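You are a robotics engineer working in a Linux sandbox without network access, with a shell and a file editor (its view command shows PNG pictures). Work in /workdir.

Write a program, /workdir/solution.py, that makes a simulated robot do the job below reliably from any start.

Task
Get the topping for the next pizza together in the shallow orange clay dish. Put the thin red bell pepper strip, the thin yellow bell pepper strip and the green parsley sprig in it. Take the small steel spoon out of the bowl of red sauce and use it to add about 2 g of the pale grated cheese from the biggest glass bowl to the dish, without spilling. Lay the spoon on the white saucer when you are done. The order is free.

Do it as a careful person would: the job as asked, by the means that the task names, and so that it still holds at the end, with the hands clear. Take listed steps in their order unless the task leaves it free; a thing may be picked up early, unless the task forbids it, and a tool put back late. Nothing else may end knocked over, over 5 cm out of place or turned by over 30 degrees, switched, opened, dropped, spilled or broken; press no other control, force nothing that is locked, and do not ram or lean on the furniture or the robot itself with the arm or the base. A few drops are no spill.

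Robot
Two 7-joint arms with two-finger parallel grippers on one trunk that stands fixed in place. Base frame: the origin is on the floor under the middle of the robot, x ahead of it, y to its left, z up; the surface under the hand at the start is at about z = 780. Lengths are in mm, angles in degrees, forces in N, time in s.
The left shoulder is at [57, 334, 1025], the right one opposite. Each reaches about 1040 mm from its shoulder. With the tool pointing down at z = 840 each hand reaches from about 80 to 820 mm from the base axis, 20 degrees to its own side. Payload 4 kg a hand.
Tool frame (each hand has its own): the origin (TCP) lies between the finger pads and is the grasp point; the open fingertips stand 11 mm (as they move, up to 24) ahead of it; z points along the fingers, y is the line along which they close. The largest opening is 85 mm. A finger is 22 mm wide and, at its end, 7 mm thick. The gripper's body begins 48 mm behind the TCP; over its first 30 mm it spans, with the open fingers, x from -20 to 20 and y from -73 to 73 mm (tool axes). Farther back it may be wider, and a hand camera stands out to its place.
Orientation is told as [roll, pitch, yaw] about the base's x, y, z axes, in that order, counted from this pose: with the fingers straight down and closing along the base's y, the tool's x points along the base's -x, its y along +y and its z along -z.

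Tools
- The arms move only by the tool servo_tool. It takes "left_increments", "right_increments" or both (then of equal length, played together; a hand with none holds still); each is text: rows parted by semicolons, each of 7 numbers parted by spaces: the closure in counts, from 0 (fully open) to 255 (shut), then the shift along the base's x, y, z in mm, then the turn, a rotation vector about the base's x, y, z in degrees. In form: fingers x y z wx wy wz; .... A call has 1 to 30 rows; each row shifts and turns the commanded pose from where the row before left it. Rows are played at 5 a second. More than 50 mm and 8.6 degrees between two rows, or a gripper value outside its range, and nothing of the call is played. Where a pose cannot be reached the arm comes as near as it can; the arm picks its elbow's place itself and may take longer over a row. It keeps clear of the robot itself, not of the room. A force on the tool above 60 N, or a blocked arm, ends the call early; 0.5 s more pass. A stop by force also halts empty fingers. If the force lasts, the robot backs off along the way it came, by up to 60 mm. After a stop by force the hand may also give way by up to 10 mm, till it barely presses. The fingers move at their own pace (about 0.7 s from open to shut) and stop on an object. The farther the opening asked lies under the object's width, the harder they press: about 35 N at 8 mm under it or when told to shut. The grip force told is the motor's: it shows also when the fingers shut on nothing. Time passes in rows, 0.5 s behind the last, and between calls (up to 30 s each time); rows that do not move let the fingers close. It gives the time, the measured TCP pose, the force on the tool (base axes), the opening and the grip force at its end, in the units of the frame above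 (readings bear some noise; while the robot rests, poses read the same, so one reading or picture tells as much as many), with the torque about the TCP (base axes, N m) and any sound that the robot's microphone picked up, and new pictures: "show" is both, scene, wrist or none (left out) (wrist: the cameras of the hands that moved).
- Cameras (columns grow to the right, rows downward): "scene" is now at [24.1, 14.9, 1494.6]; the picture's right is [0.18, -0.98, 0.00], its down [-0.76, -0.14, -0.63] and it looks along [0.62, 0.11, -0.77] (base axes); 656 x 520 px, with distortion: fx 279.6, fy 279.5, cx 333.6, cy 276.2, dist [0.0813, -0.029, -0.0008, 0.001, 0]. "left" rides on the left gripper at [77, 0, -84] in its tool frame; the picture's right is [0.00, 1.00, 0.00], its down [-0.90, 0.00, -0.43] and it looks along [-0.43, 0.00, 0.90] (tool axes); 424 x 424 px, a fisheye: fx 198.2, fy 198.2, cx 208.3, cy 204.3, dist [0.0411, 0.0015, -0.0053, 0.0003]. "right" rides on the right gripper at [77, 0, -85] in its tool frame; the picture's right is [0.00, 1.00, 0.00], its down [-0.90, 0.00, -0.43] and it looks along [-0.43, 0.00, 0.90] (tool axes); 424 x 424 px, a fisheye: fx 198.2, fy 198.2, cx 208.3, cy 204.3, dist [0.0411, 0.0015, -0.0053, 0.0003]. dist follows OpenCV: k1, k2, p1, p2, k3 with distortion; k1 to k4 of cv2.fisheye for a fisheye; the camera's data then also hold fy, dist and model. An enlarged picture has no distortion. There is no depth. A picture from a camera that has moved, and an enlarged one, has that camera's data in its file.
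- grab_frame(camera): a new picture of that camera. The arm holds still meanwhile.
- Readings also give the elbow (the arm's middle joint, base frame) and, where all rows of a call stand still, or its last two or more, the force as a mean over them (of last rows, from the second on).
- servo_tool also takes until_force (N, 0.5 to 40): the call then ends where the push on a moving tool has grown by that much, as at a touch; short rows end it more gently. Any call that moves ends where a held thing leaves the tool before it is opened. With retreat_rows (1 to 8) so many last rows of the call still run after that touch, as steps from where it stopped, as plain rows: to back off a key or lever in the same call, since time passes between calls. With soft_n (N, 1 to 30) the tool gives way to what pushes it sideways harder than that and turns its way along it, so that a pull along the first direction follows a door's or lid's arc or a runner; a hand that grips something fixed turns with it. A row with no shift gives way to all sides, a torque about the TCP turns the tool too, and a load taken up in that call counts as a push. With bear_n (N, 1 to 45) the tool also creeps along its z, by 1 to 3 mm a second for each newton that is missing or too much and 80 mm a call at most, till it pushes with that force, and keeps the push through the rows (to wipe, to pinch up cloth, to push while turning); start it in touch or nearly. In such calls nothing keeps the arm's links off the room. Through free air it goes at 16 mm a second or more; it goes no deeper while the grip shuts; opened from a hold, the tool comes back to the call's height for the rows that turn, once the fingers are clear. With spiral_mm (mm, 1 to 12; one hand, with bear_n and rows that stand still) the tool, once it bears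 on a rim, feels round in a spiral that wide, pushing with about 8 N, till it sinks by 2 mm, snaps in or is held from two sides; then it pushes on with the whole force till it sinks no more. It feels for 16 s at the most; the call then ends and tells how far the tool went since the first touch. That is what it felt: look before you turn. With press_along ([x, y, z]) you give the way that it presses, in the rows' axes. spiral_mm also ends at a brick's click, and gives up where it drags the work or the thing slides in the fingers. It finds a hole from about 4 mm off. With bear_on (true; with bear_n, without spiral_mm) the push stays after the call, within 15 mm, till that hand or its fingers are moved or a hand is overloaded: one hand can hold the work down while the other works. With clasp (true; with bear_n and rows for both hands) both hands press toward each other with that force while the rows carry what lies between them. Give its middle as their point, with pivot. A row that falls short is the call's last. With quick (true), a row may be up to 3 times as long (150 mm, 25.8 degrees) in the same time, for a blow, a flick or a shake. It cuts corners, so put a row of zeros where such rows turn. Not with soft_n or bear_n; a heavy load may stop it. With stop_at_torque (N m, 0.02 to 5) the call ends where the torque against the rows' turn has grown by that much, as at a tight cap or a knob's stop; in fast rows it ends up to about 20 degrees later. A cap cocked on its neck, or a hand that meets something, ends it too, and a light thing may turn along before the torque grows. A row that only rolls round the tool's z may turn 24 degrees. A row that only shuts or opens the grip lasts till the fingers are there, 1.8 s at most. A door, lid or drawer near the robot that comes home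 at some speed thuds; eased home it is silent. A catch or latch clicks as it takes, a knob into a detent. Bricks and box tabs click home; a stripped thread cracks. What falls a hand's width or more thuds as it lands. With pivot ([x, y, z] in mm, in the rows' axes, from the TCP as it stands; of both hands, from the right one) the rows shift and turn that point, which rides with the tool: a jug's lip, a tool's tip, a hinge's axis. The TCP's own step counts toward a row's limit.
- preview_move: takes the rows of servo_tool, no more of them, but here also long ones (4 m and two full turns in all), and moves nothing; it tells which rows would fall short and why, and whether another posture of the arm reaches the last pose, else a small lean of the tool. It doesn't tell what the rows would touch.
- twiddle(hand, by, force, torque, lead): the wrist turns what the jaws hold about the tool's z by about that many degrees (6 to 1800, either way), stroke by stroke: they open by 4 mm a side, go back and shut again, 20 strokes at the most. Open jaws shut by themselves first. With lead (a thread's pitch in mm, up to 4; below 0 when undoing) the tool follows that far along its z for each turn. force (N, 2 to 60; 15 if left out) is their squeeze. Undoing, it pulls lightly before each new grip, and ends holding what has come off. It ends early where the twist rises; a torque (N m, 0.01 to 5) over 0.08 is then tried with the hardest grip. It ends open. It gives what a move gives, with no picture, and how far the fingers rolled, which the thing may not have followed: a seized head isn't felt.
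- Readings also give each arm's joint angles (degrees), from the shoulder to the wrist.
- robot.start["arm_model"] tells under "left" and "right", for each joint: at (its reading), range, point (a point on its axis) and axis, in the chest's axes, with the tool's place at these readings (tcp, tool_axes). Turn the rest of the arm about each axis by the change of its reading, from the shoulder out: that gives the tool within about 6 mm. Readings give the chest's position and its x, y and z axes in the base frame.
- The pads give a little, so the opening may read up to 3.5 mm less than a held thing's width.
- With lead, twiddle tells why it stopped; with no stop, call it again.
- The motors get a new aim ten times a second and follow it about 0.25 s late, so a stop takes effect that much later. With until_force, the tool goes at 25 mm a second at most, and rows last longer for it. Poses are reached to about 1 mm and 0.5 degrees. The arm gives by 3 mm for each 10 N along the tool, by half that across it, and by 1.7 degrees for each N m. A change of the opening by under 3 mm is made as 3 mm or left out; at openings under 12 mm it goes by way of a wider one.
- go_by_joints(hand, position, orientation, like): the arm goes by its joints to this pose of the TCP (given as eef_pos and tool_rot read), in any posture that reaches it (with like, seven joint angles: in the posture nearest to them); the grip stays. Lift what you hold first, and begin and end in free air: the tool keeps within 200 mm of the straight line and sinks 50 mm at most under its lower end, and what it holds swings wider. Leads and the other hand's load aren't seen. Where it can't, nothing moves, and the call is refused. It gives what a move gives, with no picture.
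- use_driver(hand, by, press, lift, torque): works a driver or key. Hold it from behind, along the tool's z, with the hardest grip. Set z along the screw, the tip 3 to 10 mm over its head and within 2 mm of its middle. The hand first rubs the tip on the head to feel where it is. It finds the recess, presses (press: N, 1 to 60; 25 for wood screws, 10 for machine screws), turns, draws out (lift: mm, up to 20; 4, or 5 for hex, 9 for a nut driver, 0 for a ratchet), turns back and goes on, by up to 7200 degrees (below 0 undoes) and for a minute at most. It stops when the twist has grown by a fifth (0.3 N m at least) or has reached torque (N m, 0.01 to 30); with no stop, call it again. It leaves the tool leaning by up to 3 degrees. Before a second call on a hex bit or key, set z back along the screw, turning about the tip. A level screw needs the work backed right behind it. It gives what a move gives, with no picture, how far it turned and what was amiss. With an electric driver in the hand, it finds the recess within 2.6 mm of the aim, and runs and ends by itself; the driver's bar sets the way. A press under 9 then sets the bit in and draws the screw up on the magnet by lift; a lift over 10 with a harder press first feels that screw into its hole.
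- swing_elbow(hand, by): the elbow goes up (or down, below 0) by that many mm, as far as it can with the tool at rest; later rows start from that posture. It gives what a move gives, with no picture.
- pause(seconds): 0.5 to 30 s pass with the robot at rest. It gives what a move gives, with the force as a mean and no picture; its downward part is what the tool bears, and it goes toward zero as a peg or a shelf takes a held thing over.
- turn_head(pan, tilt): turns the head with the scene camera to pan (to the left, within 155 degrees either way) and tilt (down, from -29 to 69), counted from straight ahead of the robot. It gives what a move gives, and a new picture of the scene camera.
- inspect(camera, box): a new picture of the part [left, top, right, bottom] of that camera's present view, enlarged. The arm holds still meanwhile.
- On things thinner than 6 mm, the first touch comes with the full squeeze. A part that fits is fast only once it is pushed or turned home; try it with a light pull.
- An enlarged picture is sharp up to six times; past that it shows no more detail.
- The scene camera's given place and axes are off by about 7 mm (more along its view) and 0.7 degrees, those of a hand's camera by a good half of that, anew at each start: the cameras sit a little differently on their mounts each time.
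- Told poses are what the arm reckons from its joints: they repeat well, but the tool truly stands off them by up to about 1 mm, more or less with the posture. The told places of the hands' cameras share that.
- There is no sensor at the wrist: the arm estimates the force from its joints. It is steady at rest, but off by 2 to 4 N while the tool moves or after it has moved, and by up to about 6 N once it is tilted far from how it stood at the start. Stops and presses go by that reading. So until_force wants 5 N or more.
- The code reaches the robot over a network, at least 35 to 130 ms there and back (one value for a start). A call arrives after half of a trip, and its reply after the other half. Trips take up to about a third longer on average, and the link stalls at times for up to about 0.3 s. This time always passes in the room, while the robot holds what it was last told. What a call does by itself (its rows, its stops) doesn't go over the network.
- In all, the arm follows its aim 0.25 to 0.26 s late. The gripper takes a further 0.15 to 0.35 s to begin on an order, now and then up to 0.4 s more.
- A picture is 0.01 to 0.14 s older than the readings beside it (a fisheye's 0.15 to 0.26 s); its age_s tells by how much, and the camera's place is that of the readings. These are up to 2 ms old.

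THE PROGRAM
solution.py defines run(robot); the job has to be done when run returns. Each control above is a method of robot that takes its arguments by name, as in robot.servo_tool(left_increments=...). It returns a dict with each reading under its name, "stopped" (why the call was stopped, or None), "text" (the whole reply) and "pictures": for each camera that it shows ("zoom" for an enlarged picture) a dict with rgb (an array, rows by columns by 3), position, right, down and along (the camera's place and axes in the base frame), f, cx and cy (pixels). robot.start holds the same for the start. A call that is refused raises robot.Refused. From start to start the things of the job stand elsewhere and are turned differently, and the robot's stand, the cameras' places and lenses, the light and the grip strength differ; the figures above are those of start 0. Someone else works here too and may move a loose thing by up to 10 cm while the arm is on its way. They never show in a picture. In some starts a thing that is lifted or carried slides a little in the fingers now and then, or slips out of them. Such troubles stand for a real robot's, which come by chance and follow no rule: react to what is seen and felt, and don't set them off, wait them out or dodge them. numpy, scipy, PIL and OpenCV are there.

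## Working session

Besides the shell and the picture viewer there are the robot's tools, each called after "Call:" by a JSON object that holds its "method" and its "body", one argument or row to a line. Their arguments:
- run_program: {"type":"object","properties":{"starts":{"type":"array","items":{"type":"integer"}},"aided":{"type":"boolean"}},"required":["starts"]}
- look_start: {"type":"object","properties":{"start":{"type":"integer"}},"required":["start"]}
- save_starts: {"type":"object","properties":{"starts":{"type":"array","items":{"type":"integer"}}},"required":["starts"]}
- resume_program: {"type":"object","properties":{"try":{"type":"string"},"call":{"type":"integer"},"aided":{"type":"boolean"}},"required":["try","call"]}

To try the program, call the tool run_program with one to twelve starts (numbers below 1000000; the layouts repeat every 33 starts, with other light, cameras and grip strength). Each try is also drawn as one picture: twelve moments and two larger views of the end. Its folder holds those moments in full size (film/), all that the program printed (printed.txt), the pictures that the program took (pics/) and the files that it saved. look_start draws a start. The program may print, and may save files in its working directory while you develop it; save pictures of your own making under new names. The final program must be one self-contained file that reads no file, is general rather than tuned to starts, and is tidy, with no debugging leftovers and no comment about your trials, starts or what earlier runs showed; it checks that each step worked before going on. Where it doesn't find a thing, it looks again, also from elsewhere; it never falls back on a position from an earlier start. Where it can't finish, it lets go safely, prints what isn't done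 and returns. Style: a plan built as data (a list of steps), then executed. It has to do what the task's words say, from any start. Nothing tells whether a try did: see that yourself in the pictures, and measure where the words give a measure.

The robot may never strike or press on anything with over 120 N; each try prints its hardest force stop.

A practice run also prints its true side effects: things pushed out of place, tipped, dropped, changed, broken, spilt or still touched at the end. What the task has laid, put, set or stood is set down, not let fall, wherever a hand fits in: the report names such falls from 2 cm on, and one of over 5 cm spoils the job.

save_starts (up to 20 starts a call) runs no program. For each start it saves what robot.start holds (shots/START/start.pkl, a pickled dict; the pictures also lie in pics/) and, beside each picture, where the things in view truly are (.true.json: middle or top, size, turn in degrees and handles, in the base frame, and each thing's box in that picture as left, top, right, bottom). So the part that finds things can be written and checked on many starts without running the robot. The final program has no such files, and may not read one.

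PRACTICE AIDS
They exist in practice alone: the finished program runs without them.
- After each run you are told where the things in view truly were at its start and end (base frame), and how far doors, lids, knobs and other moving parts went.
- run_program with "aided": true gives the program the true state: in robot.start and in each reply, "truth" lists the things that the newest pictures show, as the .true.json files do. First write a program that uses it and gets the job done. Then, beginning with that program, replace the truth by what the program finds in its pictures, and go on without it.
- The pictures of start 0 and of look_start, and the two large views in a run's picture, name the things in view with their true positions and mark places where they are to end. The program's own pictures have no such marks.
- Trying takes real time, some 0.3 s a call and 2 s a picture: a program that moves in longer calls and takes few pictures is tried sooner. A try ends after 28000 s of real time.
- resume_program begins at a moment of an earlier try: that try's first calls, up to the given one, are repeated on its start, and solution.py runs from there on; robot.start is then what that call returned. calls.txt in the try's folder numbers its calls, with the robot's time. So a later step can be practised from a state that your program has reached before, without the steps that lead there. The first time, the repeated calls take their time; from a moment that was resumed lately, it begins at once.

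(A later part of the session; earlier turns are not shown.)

```bash
cd /workdir && ls && ls dev && cat dev/p1_core.py
```

```text
dev
dmont.py
last.sh
mont.py
pics
runs
shots
solution.py
start0
summ.py
tri.py
base.py
e1.py
e10.py
e11.py
e12.py
e13.py
e14.py
e15.py
e16.py
e17.py
e18.py
e19.py
e2.py
e3.py
e4.py
e5.py
e6.py
e7.py
e8.py
e9.py
kin.py
p1_core.py
p2_find.py
p2_view.py
vload.py
x_common.py
x_face.py
"""Gathers a pizza topping in the clay dish: 2 g of cheese by spoon, two pepper strips and parsley.

Lengths are in mm, angles in degrees, places in the robot's base frame.
"""
import math
from dataclasses import dataclass

import cv2
import numpy as np
from scipy.spatial.transform import Rotation

UP = np.array([0.0, 0.0, 1.0])
FINGERS_DOWN = np.diag([-1.0, 1.0, -1.0])


class Setback(Exception):
    """A step did not go as it should; it may be tried again."""


# ---------------------------------------------------------------- geometry

def heading(azimuth):
    return np.array([math.cos(math.radians(azimuth)), math.sin(math.radians(azimuth)), 0.0])


def bearing(vector):
    return math.degrees(math.atan2(vector[1], vector[0]))


def at_height(place, z):
    return np.array([place[0], place[1], z], float)


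def turn_by(vector):
    return Rotation.from_rotvec(vector, degrees=True).as_matrix()


def turn_between(first, second):
    return Rotation.from_matrix(second @ first.T).as_rotvec(degrees=True)


def tool_axes(azimuth, lean=0.0, roll=0.0):
    """The camera's side faces the azimuth, the fingers lean that way, and roll about themselves."""
    return turn_by(UP * (azimuth + 180)) @ turn_by([0, lean, 0]) @ FINGERS_DOWN @ turn_by(UP * roll)


@dataclass
class Pose:
    position: np.ndarray
    axes: np.ndarray

    @classmethod
    def placing(cls, point, target, axes):
        """The pose with these axes that brings a point of the tool frame to the target."""
        return cls(np.asarray(target, float) - axes @ point, axes)

    def to_base(self, point):
        return self.position + np.asarray(point) @ self.axes.T

    def to_tool(self, point):
        return (np.asarray(point) - self.position) @ self.axes

    def shifted(self, shift):
        return Pose(self.position + shift, self.axes)

    def at_height(self, z):
        return Pose(at_height(self.position, z), self.axes)


# ---------------------------------------------------------------- arms

class Linkage:
    """Foretells an arm's joint angles: the servo moves the joints as little as it can."""

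    def __init__(self, start, side):
        model, chest = start["arm_model"][side], np.array(start["chest position"])
        axes = np.array(start["chest axes"])
        self.home, self.limits = np.array(model["at"]), np.array(model["range"])
        self.points = chest + np.array(model["point"]) @ axes
        self.hinges = np.array(model["axis"]) @ axes
        self.tool = Pose(chest + np.array(model["tcp"]) @ axes, (np.array(model["tool_axes"]) @ axes).T)

    def _chain(self, joints):
        turn, shift, hinges, points = np.eye(3), np.zeros(3), [], []
        turns = turn_by(self.hinges * (joints - self.home)[:, None])
        for hinge, point, own in zip(self.hinges, self.points, turns):
            hinges.append(turn @ hinge)
            points.append(turn @ point + shift)
            shift, turn = shift + turn @ (point - own @ point), turn @ own
        return Pose(turn @ self.tool.position + shift, turn @ self.tool.axes), np.array(hinges), np.array(points)

    def follow(self, joints, poses):
        """The joints at the last pose, and the least room to a limit or a straight wrist on the way."""
        joints, room = np.array(joints, float), math.inf
        for pose in poses:
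            for _ in range(5):
                tool, hinges, points = self._chain(joints)
                miss = np.r_[(pose.position - tool.position) / 1000, np.radians(turn_between(tool.axes, pose.axes))]
                if np.linalg.norm(miss) < 0.002:
                    break
                rates = np.vstack([np.cross(hinges, tool.position - points).T / 1000, hinges.T])
                joints += np.degrees(rates.T @ np.linalg.solve(rates @ rates.T + 1e-4 * np.eye(6), miss))
            else:
                return joints, -90.0
            room = min(room, np.min(joints - self.limits[:, 0]), np.min(self.limits[:, 1] - joints),
                       joints[5], (points[3, 2] - 900) / 4)
        return joints, room


class Link:
    """Passes calls to the robot and keeps the newest readings."""

    def __init__(self, robot):
        self.robot, self.readings = robot, robot.start

    def call(self, control, **arguments):
        try:
            reply = getattr(self.robot, control)(**arguments)
        except self.robot.Refused as refusal:
            raise Setback(f"{control} was refused: {refusal}") from None
        if "left_eef_pos" in reply:
            self.readings = reply
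        return reply


class Arm:
    def __init__(self, link, side):
        self.link, self.side = link, side
        self.sign = 1 if side == "left" else -1
        self.linkage = Linkage(link.robot.start, side)
        self.closure = 0

    def _reading(self, name):
        return self.link.readings[f"{self.side}_{name}"]

    @property
    def pose(self):
        turn = Rotation.from_euler("xyz", self._reading("tool_rot"), degrees=True).as_matrix()
        return Pose(np.array(self._reading("eef_pos"), float), turn @ FINGERS_DOWN)

    @property
    def joints(self):
        return np.array(self._reading("joint angles"))

    @property
    def width(self):
        return self._reading("grip_width")

    @property
    def squeeze(self):
        return self._reading("grip_force")

    def _swing_and_yaw(self, axes):
        """Splits an orientation; the yaw is counted within the range that this wrist can turn through."""
        turn = axes @ FINGERS_DOWN
        _, _, z, w = Rotation.from_matrix(turn).as_quat()
        middle = 115 * self.sign
        yaw = (2 * math.degrees(math.atan2(z, w)) - middle + 180) % 360 - 180 + middle
        return np.r_[turn_between(turn_by(UP * yaw), turn)[:2], yaw]

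    def _between(self, first, poses, step, turn, pivot=np.zeros(3)):
        """Poses in even steps, with the pivot (tool frame) on straight lines."""
        steps = []
        for pose in poses:
            here, there = first.to_base(pivot), pose.to_base(pivot)
            angles, change = self._swing_and_yaw(first.axes), self._swing_and_yaw(pose.axes)
            change -= angles
            count = max(1, math.ceil(np.linalg.norm(there - here) / step), math.ceil(np.linalg.norm(change) / turn))
            for share in np.arange(1, count + 1) / count:
                x, y, yaw = angles + share * change
                axes = turn_by([x, y, 0]) @ turn_by(UP * yaw) @ FINGERS_DOWN
                steps.append(Pose.placing(pivot, here + share * (there - here), axes))
            first = pose
        return steps

    def posture(self, pose):
        """The joints at this pose with the elbow up and out, as it comes there from the start."""
        yaw = self._swing_and_yaw(pose.axes)[2]
        upright = Pose(pose.position - 310 * (pose.axes[:, 2] + UP), turn_by(UP * yaw) @ FINGERS_DOWN)
        return self.linkage.follow(self.linkage.home, self._between(self.linkage.tool, [upright, pose], 40, 10))[0]

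    def room(self, poses):
        """How far from its limits the arm stays through these poses."""
        steps = poses[:1] + self._between(poses[0], poses[1:], 40, 10)
        return self.linkage.follow(self.posture(poses[0]), steps)[1]

    def play(self, rows, **options):
        """Plays rows of shift and turn; tells why they were stopped, or None."""
        for first in range(0, len(rows), 30):
            text = "; ".join(f"{self.closure} " + " ".join(f"{value:.3f}" for value in row)
                             for row in rows[first:first + 30])
            stopped = self.link.call("servo_tool", **{f"{self.side}_increments": text}, **options)["stopped"]
            if stopped:
                return stopped
        return None

    def _rows(self, poses, step, turn, pivot):
        steps = [self.pose] + self._between(self.pose, poses, step, turn, pivot)
        return [np.r_[second.position - first.position, turn_between(first.axes, second.axes)]
                for first, second in zip(steps, steps[1:])]

    def move(self, *poses, step=35.0, turn=7.0, pivot=np.zeros(3), **options):
        """Goes through the poses, by at most so many mm and degrees a row."""
        stopped = self.play(self._rows(poses, step, turn, pivot), **options)
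        if stopped:
            raise Setback(f"the {self.side} arm was {stopped}")
        if (np.linalg.norm(self.pose.position - poses[-1].position) > 5
                or np.linalg.norm(turn_between(self.pose.axes, poses[-1].axes)) > 3):
            raise Setback(f"the {self.side} arm fell short of its aim")

    def feel(self, pose, step=1.5, force=6.0):
        """Creeps toward the pose; tells whether something was touched."""
        return self.play(self._rows([pose], step, 2.0, np.zeros(3)), until_force=force) is not None

    def shift(self, shift):
        self.play([np.r_[shift, 0, 0, 0]])

    def set_opening(self, width):
        """The fingers go to this opening with the next move."""
        self.closure = round(255 * (1 - width / 85))

    def grip(self, width):
        self.set_opening(width)
        self.play(np.zeros((1, 6)))
        self.play(np.zeros((2, 6)))

    def settle_elbow(self):
        """Undoes the elbow's drift; the hand has to be well clear of everything."""
        pose = self.pose
        posture = self.posture(pose)
        if np.abs(posture - self.joints).max() > 20:
            self.link.call("go_by_joints", hand=self.side, position=pose.position.tolist(),
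                           orientation=self._reading("tool_rot"), like=posture.tolist())
```

```bash
cd /workdir && cat dev/p2_view.py dev/p2_find.py
```

```text
# ---------------------------------------------------------------- pictures

class View:
    """A picture and the camera that took it."""

    def __init__(self, picture, shift=np.zeros(3)):
        self.picture = picture
        self.camera = Pose(np.array(picture["position"]) + shift,
                           np.array([picture["right"], picture["down"], picture["along"]]).T)

    def project(self, points):
        picture, k = self.picture, self.picture.get("dist")
        x, y, z = np.moveaxis(self.camera.to_tool(points), -1, 0)
        if picture.get("model") == "fisheye":
            side = np.hypot(x, y) + 1e-9
            scale = np.polyval([k[3], 0, k[2], 0, k[1], 0, k[0], 0, 1, 0], np.arctan2(side, z)) / side
        else:
            scale = 1 / np.maximum(z, 1e-6)
            if k is not None:
                scale = scale * np.polyval([k[4], k[1], k[0], 1], (x * x + y * y) * scale ** 2)
        return np.stack([picture["cx"] + picture["f"] * x * scale,
                         picture["cy"] + picture.get("fy", picture["f"]) * y * scale], -1)

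    def sample(self, points):
        """The CIELAB colours seen at a grid of points, and which of the points are in the picture."""
        pixels = self.project(points).clip(-9, 9999).astype(np.float32)
        rgb = self.picture["rgb"]
        seen = np.all((pixels >= 0) & (pixels <= np.array(rgb.shape[1::-1]) - 1), axis=-1)
        colours = cv2.remap(rgb, pixels, None, cv2.INTER_LINEAR, borderMode=cv2.BORDER_REPLICATE)
        return cv2.cvtColor(colours.astype(np.float32) / 255, cv2.COLOR_RGB2Lab), seen


class Chart:
    """A square of a plane as a view shows it; the plane is level unless axes are given."""

    def __init__(self, view, middle, reach, cell=1.0, axes=np.eye(3)):
        steps = np.arange(-round(reach / cell), round(reach / cell) + 1) * cell
        self.cell = cell
        self.offsets = np.stack(np.meshgrid(steps, steps, indexing="ij"), -1)
        self.points = middle + self.offsets @ axes.T[:2]
        lab, self.seen = view.sample(self.points)
        self.light, self.red, self.yellow = np.moveaxis(lab, -1, 0)
        self.chroma = np.hypot(self.red, self.yellow)
        self.hue = np.degrees(np.arctan2(self.yellow, self.red))

    def blurred(self, image, width):
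        return cv2.GaussianBlur(image, (0, 0), width / self.cell)


# ---------------------------------------------------------------- finding things

def ramp(value, zero, one):
    return np.clip((value - zero) / (one - zero), 0, 1)


def hued(chart, low, high):
    return ramp(chart.hue, low - 3, low + 1) * ramp(chart.hue, high + 3, high - 1)


def clay_tint(chart):
    return hued(chart, 45, 80) * ramp(chart.light + chart.chroma, 80, 100) * ramp(chart.chroma, 16, 24)


def china_tint(chart):
    return ramp(chart.light, 62, 78) * ramp(chart.chroma, 16, 11)


def cheese_tint(chart):
    return ramp(chart.light, 45, 62) * ramp(chart.yellow - chart.red, 9, 16) * ramp(chart.chroma, 42, 33) \
        * hued(chart, 85, 150)


def sauce_tint(chart):
    grain = cv2.GaussianBlur(np.abs(chart.light - chart.blurred(chart.light, 4)), (0, 0), 2 / chart.cell)
    return hued(chart, 36, 47) * ramp(chart.chroma, 40, 52) * ramp(grain, 4, 1)


@dataclass(eq=False)
class Vessel:
    """A round vessel, known by a disc of one tint: its own face or what it holds."""
    name: str
    radius: float
    rim: float
    floor: float
    disc_radius: float
    disc_height: float
    tint: callable
    place: np.ndarray = None

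    def find(self, view, middle, reach):
        """The middle of the best disc within reach of a point, and how well it fits, up to 1."""
        for cell in (3.0, 1.0):
            chart = Chart(view, at_height(middle, self.disc_height), reach + self.disc_radius + 16, cell)
            span = round((self.disc_radius + 15) / cell)
            beyond = np.hypot(*np.mgrid[-span:span + 1, -span:span + 1]) * cell - self.disc_radius
            inside, ring = ramp(beyond, 0, -cell), ramp(beyond, 0, cell) * (beyond < 14)
            edge = inside * (beyond > -14)
            kernel = (inside / inside.sum() + edge / edge.sum()) / 2 - ring / ring.sum()
            fit = cv2.filter2D((self.tint(chart) * chart.seen).astype(np.float32), -1, kernel)
            fit[np.abs(chart.offsets).max(-1) > reach] = 0
            middle, reach = chart.points[np.unravel_index(fit.argmax(), fit.shape)], 5
        return middle, fit.max()


def make_vessels():
    return (Vessel("clay dish", 84, 806, 785, 83, 805, clay_tint),
            Vessel("saucer", 70, 797, 784, 69, 796, china_tint),
            Vessel("cheese bowl", 56, 833, 813, 46, 814, cheese_tint),
            Vessel("sauce bowl", 43, 818, 797, 31, 797, sauce_tint))


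PAD = 6.9
FINGERTIP_EDGE = np.array([9.7, 0.0, 23.4])


def find_camera_shift(view, tool, opening):
    """How far a hand's camera sits from its told place, by the fingertips before a plain ground."""
    camera = tool.to_tool(view.camera.position)
    sight = (FINGERTIP_EDGE - camera) / np.linalg.norm(FINGERTIP_EDGE - camera)
    across = np.cross([0, 1, 0], sight)
    chart = Chart(view, tool.to_base(FINGERTIP_EDGE), 32, 0.125, tool.axes @ np.c_[across, [0, 1, 0], sight])
    lab = np.dstack([chart.light, chart.red, chart.yellow])
    ground = np.median(lab[chart.seen & (chart.offsets[..., 0] > 12)], axis=0)
    fingers = (np.linalg.norm(lab - ground, axis=-1) > 32) & chart.seen & (np.abs(chart.offsets[..., 0]) < 15)
    rows = np.flatnonzero(fingers.sum(1) * chart.cell > 8)
    if len(rows) < 20:
        return None
    sideways = chart.offsets[rows[-12:-6]][fingers[rows[-12:-6]]][:, 1]
    left, right = sideways[sideways < sideways.mean()], sideways[sideways > sideways.mean()]
    scale = (opening + PAD) / (right.mean() - left.mean())
    edge = FINGERTIP_EDGE + across * chart.offsets[rows[-1], 0, 0] + [0, (left.mean() + right.mean()) / 2, 0]
    shift = FINGERTIP_EDGE - scale * (edge - camera) - camera
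    return shift if np.linalg.norm(shift) < 25 else None


@dataclass
class Sighting:
    place: np.ndarray
    azimuth: float
    fit: float


@dataclass(eq=False)
class Morsel:
    """A small thing of one strong colour, with the openings at which it is met and held."""
    name: str
    hues: tuple
    tint: tuple
    length: float
    width: float
    height: float
    opening: float
    grip: float

    def find(self, view, middle, reach):
        """What looks like it within reach of a point of the ground, the best first."""
        chart = Chart(view, middle + UP * self.height / 2, reach + 25, 0.5)
        strength = (self.tint[0] * chart.red + self.tint[1] * chart.yellow) * hued(chart, *self.hues) * chart.seen
        tinted = strength > np.maximum(1, cv2.dilate(strength.astype(np.float32), np.ones((61, 61))) / 2)
        whole = cv2.morphologyEx(tinted.astype(np.uint8), cv2.MORPH_CLOSE, np.ones((7, 7)))
        crowd = cv2.boxFilter(whole.astype(np.float32), -1, (121, 121), normalize=False)
        _, labels, boxes, centres = cv2.connectedComponentsWithStats(whole)
        sightings = []
        for label in np.flatnonzero(boxes[1:, cv2.CC_STAT_AREA] * chart.cell ** 2 > 30) + 1:
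            spots = chart.points[labels == label][:, :2]
            across, along = np.linalg.eigh(np.cov(spots.T))[1].T
            extent = np.percentile(spots @ np.c_[along, across], [1, 99], axis=0)
            place = at_height(np.c_[along, across] @ extent.mean(0), middle[2])
            misfit = np.log((np.ptp(extent, axis=0) + chart.cell) / [self.length, self.width + 1]) / [0.4, 0.55]
            alone = min(1, len(spots) / max(1, crowd[int(centres[label, 1]), int(centres[label, 0])]))
            if np.abs(place - middle).max() < reach:
                sightings.append(Sighting(place, bearing(along), alone * math.exp(-misfit @ misfit / 2)))
        return sorted(sightings, key=lambda sighting: -sighting.fit)


def make_morsels():
    return (Morsel("red pepper strip", (10, 52), (0.059, -0.035), 23, 6, 5, 20, 3.5),
            Morsel("yellow pepper strip", (65, 113), (-0.036, 0.036), 32, 6, 5, 20, 3.5),
            Morsel("parsley sprig", (113, 160), (-0.055, 0), 19, 16, 8, 32, 14))
```

```bash
cd /workdir && cat dev/x_common.py dev/x_face.py dev/e19.py dev/vload.py
```

```text
# ---- experiment helpers
C_TOOL=np.array([31.5,0,72.7])
def project(c,P):
    d=np.atleast_2d(np.array(P,float))-c['position']
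    x,y,z=d@c['right'],d@c['down'],d@c['along']
    m=c.get('model'); k=c.get('dist')
    if m=='fisheye':
        r=np.hypot(x,y)+1e-9; t=np.arctan2(r,z); td=t*(1+k[0]*t**2+k[1]*t**4+k[2]*t**6+k[3]*t**8)
        a,b=x/r*td,y/r*td
    else:
        a,b=x/z,y/z
        if k is not None:
            r2=a*a+b*b; f=1+k[0]*r2+k[1]*r2**2+k[4]*r2**3
            a,b=a*f+2*k[2]*a*b+k[3]*(r2+2*a*a),b*f+k[2]*(r2+2*b*b)+2*k[3]*a*b
    return np.stack([c['cx']+c['f']*a,c['cy']+c.get('fy',c['f'])*b],-1)
def xzoom(L,cam,c,P,half):
    u,v=project(c,P)[0]
    return L.call('inspect',camera=cam,box=[int(u-half),int(v-half),int(u+half),int(v+half)])
def sp(c,az,h,z,t,roll=0): return Pose.placing(C_TOOL,at_height(c,z)+h*heading(az),tool_axes(az,54-t,roll))
def say(A,tag=''):
    L=A.link.readings; h=A.side
    print(tag,'t',L['time_s'],L[h+'_eef_pos'],L[h+'_tool_rot'],'F',L[h+'_contact_force'],'w',L[h+'_grip_width'],'gf',L[h+'_grip_force'],'J',np.round(L[h+'_joint angles']).astype(int).tolist())
class Truth(dict):
    def upd(s,r):
        for t in r.get('truth') or []:
            if 'centre' in t and 'size' in t:
                n=t['name']+(str(int(t['size'][0])) if 'strip' in t['name'] else '')
                if n in s and np.linalg.norm(np.array(t['centre'])-s[n]['centre'])>3 and n!='small spoon' and max(t['centre'][2],s[n]['centre'][2])<t['foot_top_z'][1]+1 and abs(t['centre'][2]-s[n]['centre'][2])<2: print('MOVED',n,s[n]['centre'],t['centre'],r.get('time_s'))
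                s[n]=t
        return r
def xgrasp(L,A,T):
    az=-54; u=heading(az); R=tool_axes(az,30); A.set_opening(28)
    for k in range(2):
        end=at_height(T['pizza sauce bowl']['centre'],0)+[-36.4,50.9,830.7]
        g=Pose.placing(np.array([0,0,24.]),end+16*u+[0,0,-10.7],R)
        if k==0: A.move(A.pose.at_height(1000),g.shifted(-110*R[:,2]).at_height(1000))
        A.move(g.shifted(-(110,50)[k]*R[:,2]),show='wrist'); T.upd(L.readings)
    A.move(g.shifted(-20*R[:,2]),step=10); A.feel(g,5,8); A.grip(0); say(A,'grip')
    A.move(g.shifted(25*UP),step=5); A.move(g.shifted(110*UP),step=15)

def spoon_axes(az,pitch,roll=0): return turn_by(UP*az)@turn_by([0,pitch,0])@turn_by([roll,0,0])
def hand_on_spoon(beta):
    b=math.radians(beta)
    return turn_by([-90,0,0])@np.array([[math.sin(b),0,math.cos(b)],[0,-1,0],[math.cos(b),0,-math.sin(b)]])
def fgrasp(L,A,T,beta=36,x0=7,ov=18.5,roll=45,op=15):
    az=-54; S=spoon_axes(az,24); R=spoon_axes(az,24,roll)@hand_on_spoon(beta); A.set_opening(op)
    for k in range(2):
        end=at_height(T['pizza sauce bowl']['centre'],0)+[-36.4,50.9,830.0]
        g=Pose.placing(np.array([x0,0,24.2]),end+ov*S[:,0],R)
        if k==0: A.move(A.pose.at_height(1000),g.shifted(-110*R[:,2]).at_height(1000))
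        A.move(g.shifted(-(110,50)[k]*R[:,2]),show='wrist'); T.upd(L.readings)
    A.move(g.shifted(-25*R[:,2]),step=10); print('touched',A.feel(g,5,8)); say(A,'open')
    return g
def spoon_in_tool(A,T):
    t=T['small spoon']; return A.pose.to_tool(t['centre']).round(1),t['yaw'],t['tilt']
import pickle
H=hand_on_spoon(36); C=np.array([42.8,-7.5,75.6])
def fp(c,az,h,z,t,roll=0): return Pose.placing(C,at_height(c,z)+h*heading(az),spoon_axes(az,t-1,roll)@H)
def run(robot):
    D=[]
    try: job(robot,D)
    except Setback as e: print('SETBACK',e); import traceback; print(traceback.format_exc()[-600:])
    finally: pickle.dump(D,open('data.pkl','wb'))
def job(robot,D):
    L=Link(robot); A=Arm(L,'left'); B=Arm(L,'right'); T=Truth(); T.upd(robot.start)
    rng=np.random.default_rng(int(abs(robot.start['left_eef_pos'][0]*1000+robot.start['right_eef_pos'][1]*10)))
    mount={}
    for X in (A,B):
        c=robot.start['pictures'][X.side]; mount[X.side]=(X.pose.to_tool(c['position']),[np.array(c[k])@X.pose.axes for k in ('right','down','along')],c)
    def cam(X):
        p,ax,c=mount[X.side]; return dict(c,position=X.pose.to_base(p),**{k:X.pose.axes@a for k,a in zip(('right','down','along'),ax)})
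    def shot(tag,X,P,r):
        c=sc if X is None else cam(X); P=np.array(P,float); u,v=project(c,P)[0]; half=c['f']*r/np.linalg.norm(P-c['position']); h,w=c['rgb'].shape[:2]
        box=[int(max(0,u-half*w/h)),int(max(0,v-half)),int(min(w,u+half*w/h)),int(min(h,v+half))]
        z=L.call('inspect',camera='scene' if X is None else X.side,box=box)['pictures']['zoom']
        D.append(dict(tag=tag,side=X and X.side,pic=z,pose=X and (X.pose.position,X.pose.axes),width=X and X.width,truth=dict(T),aim=P))
    def see(X=None): T.upd(L.call('grab_frame',camera=X.side if X else 'scene'))
    def park(X): X.move(X.pose.at_height(max(X.pose.position[2],950)),Pose(np.array([420,520*X.sign,1050.]),tool_axes(-120*X.sign)))
    def over_dish(X,q,z):
        az=bearing(np.array(q)-X.linkage.points[1])
        for lean in (0,8,16,24,32):
            f=lambda z:Pose.placing(np.array([0,0,24.2]),at_height(q,z+11*math.sin(math.radians(lean))),tool_axes(az,lean))
            if X.room([f(925),f(860).shifted(45*heading(az)),f(788)])>12: break
        return f(z),lean
    park(B); park(A)
    sc=T.upd(L.call('turn_head',pan=0,tilt=55))['pictures']['scene']
    for y in (330,0,-330): shot('tile',None,[520,y,780],225)
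    for X in (B,A):
        X.set_opening(15); p,lean=over_dish(X,T['clay dish']['centre'],900); X.move(p.shifted(20*UP),p,show='wrist'); T.upd(L.readings)
        shot('dish',X,at_height(T['clay dish']['centre'],800),115)
        p,lean=over_dish(X,T['clay dish']['centre'],860); p=p.shifted(45*p.axes[:,0]); X.move(p); shot('fingers',X,p.to_base([11,0,24]),26)
        if X is B: park(B)
    for attempt in range(3):
        t=T['small spoon']; az=t['yaw']-180; S=spoon_axes(az,t['tilt']); R=spoon_axes(az,24,45)@H; A.set_opening(15)
        def G():
            t=T['small spoon']; S=spoon_axes(t['yaw']-180,t['tilt']); return Pose.placing(np.array([7,0,24.2]),np.array(t['centre'])+S@[-47.5+19,0,5.0],R)
        A.move(A.pose.at_height(940),G().shifted(-110*R[:,2]).at_height(940),G().shifted(-110*R[:,2]),show='wrist'); T.upd(L.readings)
        shot('sauce110',A,at_height(T['pizza sauce bowl']['centre'],805),90)
        A.move(G().shifted(-45*R[:,2]),show='wrist'); T.upd(L.readings); g=G(); shot('sauce45',A,g.to_base([7,0,24])+10*heading(az),50)
        A.move(g.shifted(-25*R[:,2]),step=10); A.feel(g,5,8); A.grip(0)
        try:
            A.move(g.shifted(30*UP),step=5); A.move(g.shifted(70*UP),step=10,show='wrist'); T.upd(L.readings); print('lifted',A.width,*spoon_in_tool(A,T)); break
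        except Setback as e:
            print('SLIP spoon',L.readings['time_s'],(A.pose.position-g.position).round(),e); A.set_opening(15); A.move(g.shifted(70*UP),show='wrist'); T.upd(L.readings); print(T['small spoon'],T['pizza sauce bowl']['centre'])
            if T['small spoon']['tilt']<12: shot('fallen',A,T['small spoon']['centre'],80); return
    def st(tag):
        T.upd(L.readings); m,yaw,tilt=spoon_in_tool(A,T); C[:]=m+[18.8,-2.5,25.9]; C[1]=-7.5
    best=lambda f:max(range(-65,-14,10),key=lambda az:A.room(f(az)))
    for k in range(2):
        c=T['grated cheese bowl']['centre']
        az=best(lambda az:[fp(c,az,-5,900,45),fp(c,az,0,810,45),fp(c,az,23,835,18),fp(c,az,23,895,0)])
        A.move(fp(c,az,-45,880,35,35),pivot=C,show='wrist'); st('pre'); c=T['grated cheese bowl']['centre']
        shot('cheese',A,at_height(c,813),80); shot('inhand',A,A.pose.to_base(C*[1,1,1]-[10,0,14]),45)
        zc=[809,811,813,815][rng.integers(4)]; ln=16; h1=21; c0=c; c=np.array(c)+heading(az+90)*(10,-10)[k]
        A.move(fp(c,az,h1-ln-6,850,45),fp(c,az,h1-ln-6,835,45),pivot=C)
        A.move(*[fp(c,az,*w) for w in [(h1-ln-6,zc+14,45),(h1-ln,zc+3,42),(h1-ln/2,zc,35),(h1,zc+1,28),(h1+1,zc+10,24),(h1-3,830,20)]],fp(c0,az,0,842,14),fp(c0,az,0,865,6),step=6,turn=3,pivot=C)
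        A.move(fp(c0,az,0,905,0),step=12,turn=3,pivot=C,show='wrist'); st('load'); print('scoop',zc,A.width)
        shot('load',None,A.pose.to_base(C),90); shot('loadside',A,A.pose.to_base(C),30)
        d=T['clay dish']['centre']; q=np.array(d)+22*heading(-60+180*k)
        az2=best(lambda az:[fp(q,az,0,895,0),fp(q,az,0,828,20,20),fp(q,az,0,812,18,80)])
        A.move(fp(q,az2,0,895,0),step=15,turn=3,pivot=C,show='wrist'); st('carried'); shot('dishbusy',None,at_height(d,790),130); d=T['clay dish']['centre']; q=np.array(d)+22*heading(-60+180*k)
        A.move(*[fp(q,az2,0,*w) for w in [(848,15,10),(828,20,20),(818,22,30),(812,22,45),(812,18,80)]],step=10,turn=5,pivot=C)
        A.move(fp(q,az2,0,840,25,60),fp(d,az2,-80,900,35,40),pivot=C)
        shot('counthand',A,at_height(d,786),70); shot('count',None,at_height(d,786),100)
    s=T['saucer']['centre']
    az=best(lambda az:[fp(s,az,15,900,16,45),fp(s,az,15,795,16,45)])
    A.move(fp(s,az,-50,890,30,45),pivot=C,show='wrist'); st('saucer'); s=T['saucer']['centre']; shot('saucer',A,at_height(s,790),100)
    A.move(fp(s,az,18,840,14,45),fp(s,az,18,803,14,45),step=20,pivot=C); A.feel(fp(s,az,18,792,14,45))
    A.grip(14); p=A.pose
    A.move(p.shifted(-30*p.axes[:,2]),step=6); A.move(p.shifted(-30*p.axes[:,2]+80*UP),show='wrist'); T.upd(L.readings); shot('laid',A,at_height(s,790),100)
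    park(A); see()
    obst=lambda:[(np.array(t['centre'][:2]),t['size'][0]/2,t['foot_top_z'][1]) for n,t in T.items() if 'bowl' in n or n in('clay dish','saucer')]
    def clearance(p,w):
        P=p.to_base(np.array([(x,sg*(w/2+y),24.2-b) for b,y,hx in [(0,7,11),(13,10,11),(26,13,11),(38,20,14),(53,36,18),(70,50,18)] for sg in(1,-1) for x in(-hx,0,hx)]))
        return min(np.maximum(np.linalg.norm(P[:,:2]-c,axis=1)-r,P[:,2]-z).min() for c,r,z in obst())
    for k,n in enumerate(['bell pepper strip23','bell pepper strip32','parsley sprig']):
        if n not in T: print('unseen',n); continue
        op,ask=(32,14) if 'pars' in n else (20,4)
        for attempt in range(3):
            def choose(arms):
                t=T[n]; out=[]
                for X in arms:
                    for dv in ((0,15,-15,30,-30) if k<2 else range(-90,90,30)):
                        for f in (0,180):
                            p=Pose(at_height(t['centre'],805),tool_axes(t['yaw']+dv+f)); out.append((min(X.room([p.at_height(880),p]),25)+3*min(clearance(p,op),8)-abs(dv)*0.3*(k<2),X,p,dv))
                return max(out,key=lambda o:o[0])
            sco,X,p,dv=choose((A,B)); X.set_opening(op)
            X.move(X.pose.at_height(max(900,X.pose.position[2])),p.at_height(900),p.at_height(875),show='wrist'); T.upd(L.readings); shot('hover'+n,X,T[n]['centre'],70)
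            sco,X,p,dv=choose((X,)); X.move(p.at_height(875),p.at_height(845),show='wrist'); T.upd(L.readings)
            X.move(p.at_height(813),step=12); X.feel(p.at_height(801)); zt=X.pose.position[2]; X.shift(2*UP); X.grip(ask); msg=f'{n} {X.side} dv{dv} room{X.room([p]):.0f} clear{clearance(p,op):.0f} z{zt:.1f} w{X.width} f{X.squeeze}'
            try:
                X.move(p.at_height(870),step=10); shot('held'+n,X,X.pose.to_base([0,0,22]),26); msg+=f' -> w{X.width} f{X.squeeze}'
                d=T['clay dish']['centre']; q=np.array(d)+38*heading(30+k*150)
                X.move(over_dish(X,q,860)[0],step=25,show='wrist'); T.upd(L.readings); shot('dishheld',X,at_height(d,800),115); d=T['clay dish']['centre']; q=np.array(d)+38*heading(30+k*150)
                X.move(over_dish(X,q,800)[0],step=15); touch=X.feel(over_dish(X,q,788)[0]); msg+=f' lean{over_dish(X,q,788)[1]} touch{touch} w{X.width}'
                X.grip(op-4); X.move(X.pose.at_height(890),step=15,show='wrist'); T.upd(L.readings); print(msg,'r',np.linalg.norm(np.array(T[n]['centre'][:2])-d[:2]).round())
                if np.linalg.norm(np.array(T[n]['centre'][:2])-d[:2])<80: break
            except Setback as e:
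                print(msg,'SLIP',L.readings['time_s'],(X.pose.position-p.position).round(),e); X.set_opening(op); X.move(X.pose.at_height(890),show='wrist'); T.upd(L.readings); print(T[n]['centre'],T[n]['tilt'])
            park(X)
        park(X)
    see(); shot('enddish',None,at_height(T['clay dish']['centre'],786),100); shot('endsaucer',None,at_height(T['saucer']['centre'],786),100)
import pickle,glob,json,re
from PIL import Image
for f in ('p1_core','p2_view','p2_find'): exec(open(f'/workdir/dev/{f}.py').read())
def datasets(pat='0[2-9]*'):
    for f in sorted(glob.glob(f'/workdir/runs/{pat}/data.pkl')): yield f.split('/')[-2],pickle.load(open(f,'rb'))
def shots(rx,pat='0[2-9]*'):
    for r,D in datasets(pat):
        for i,d in enumerate(D):
            if re.fullmatch(rx,d['tag']): yield f'{r[1:3]}_{r[9:]}#{i}',d
def lab2rgb(c): return (cv2.cvtColor(np.dstack([c.light,c.red,c.yellow]),cv2.COLOR_Lab2RGB)*255*c.seen[...,None]).astype(np.uint8)
def sheet(ims,cols,size,out='/tmp/m.png'):
    from PIL import ImageDraw
    W=Image.new('RGB',(size*min(cols,len(ims)),size*((len(ims)+cols-1)//cols)))
    for i,(n,m) in enumerate(ims):
        m=Image.fromarray(m); k=size/max(m.size); m=m.resize((int(m.size[0]*k),int(m.size[1]*k)),Image.LANCZOS); ImageDraw.Draw(m).text((2,2),n,fill=(0,255,255)); W.paste(m,((i%cols)*size,(i//cols)*size))
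    W.save(out)
def plain(png):
    j=json.load(open(png[:-4]+'.json')); j['rgb']=np.array(Image.open(png).convert('RGB')); return j
def layout(s):
    """truth of a layout from the saved starts and the runs"""
    T={}
    for c in ['scene','left','right']:
        for t in json.load(open(f'/workdir/shots/{s%33}/pics/000_{c}.true.json'))['things']:
            if 'centre' in t and 'size' in t: T[t['name']+(str(int(t['size'][0])) if 'strip' in t['name'] else '')]=t
    for r,D in datasets():
        if int(r.split('start')[1])%33==s%33:
            for k,t in D[0]['truth'].items(): T.setdefault(k,t)
    return T

def calib(D):
    E={}
    for d in D:
        if d['tag']=='fingers': E[d['side']]=find_camera_shift(View(d['pic']),Pose(*d['pose']),d['width'])
    return E
def cview(d,E): return View(d['pic'],d['pose'][1]@E[d['side']]) if d['side'] else View(d['pic'])
NAMES=['clay dish','saucer','grated cheese bowl','pizza sauce bowl']
MN=['bell pepper strip23','bell pepper strip32','parsley sprig']

def plain_before(r,d):
    """the plain picture of the same camera taken nearest to a zoom"""
    side=d['side'] or 'scene'; best=None
    for f in sorted(glob.glob(f'/workdir/runs/{r}/pics/*_{side}.json')):
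        j=json.load(open(f)); e=np.linalg.norm(np.array(j['position'])-d['pic']['position'])
        if e<1 and (best is None or True): best=(best or [])+[f]
    return [dict(d,pic=plain(f[:-5]+'.png')) for f in best or []]
```

```bash
cd /workdir && cat dmont.py && python dmont.py /tmp/m.png 5 380 'sauce110|sauce45' runs/022_start0 runs/023_start* 
```

```text
"""dmont.py out cols size tagregex rundirs... : montage of pictures in data.pkl"""
import sys,re,pickle,glob
from PIL import Image, ImageDraw
out,cols,size,rx=sys.argv[1],int(sys.argv[2]),int(sys.argv[3]),sys.argv[4]
ims=[]
for r in sys.argv[5:]:
    for i,d in enumerate(pickle.load(open(r+'/data.pkl','rb'))):
        if re.fullmatch(rx,d['tag']):
            m=Image.fromarray(d['pic']['rgb']); k=size/max(m.size); m=m.resize((int(m.size[0]*k),int(m.size[1]*k)),Image.LANCZOS)
            ImageDraw.Draw(m).text((3,3),f"{r.split('/')[-1]} {i} {d['tag']}",fill=(0,255,255)); ims.append(m)
h=max(m.size[1] for m in ims)
W=Image.new('RGB',(size*min(cols,len(ims)),h*((len(ims)+cols-1)//cols)))
for i,m in enumerate(ims): W.paste(m,((i%cols)*size,(i//cols)*h))
W.save(out); print(len(ims))
14
```

View /tmp/m.png

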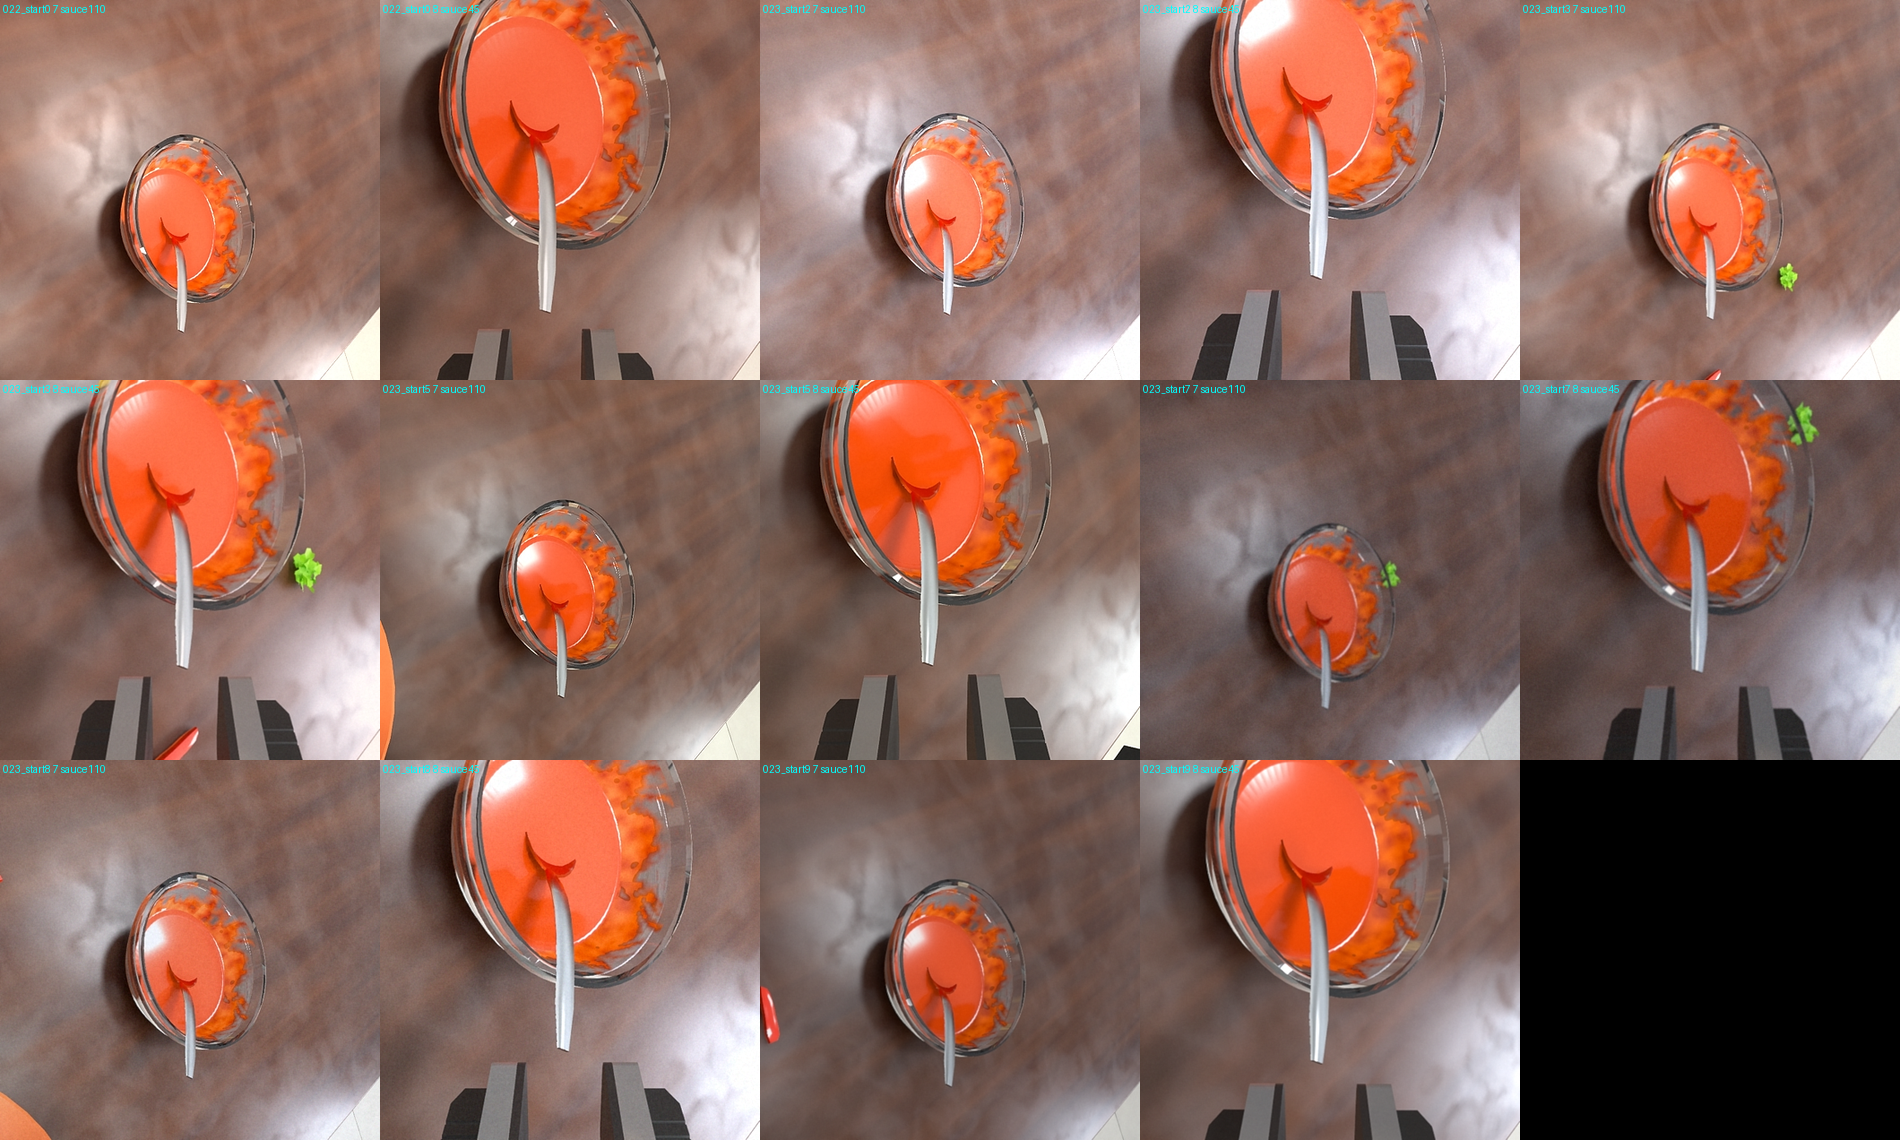

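```bash
cd /workdir && python dmont.py /tmp/m.png 6 320 'load|loadside|count' runs/022_start0 runs/023_start{2,3,5} 
```

```text
24
```

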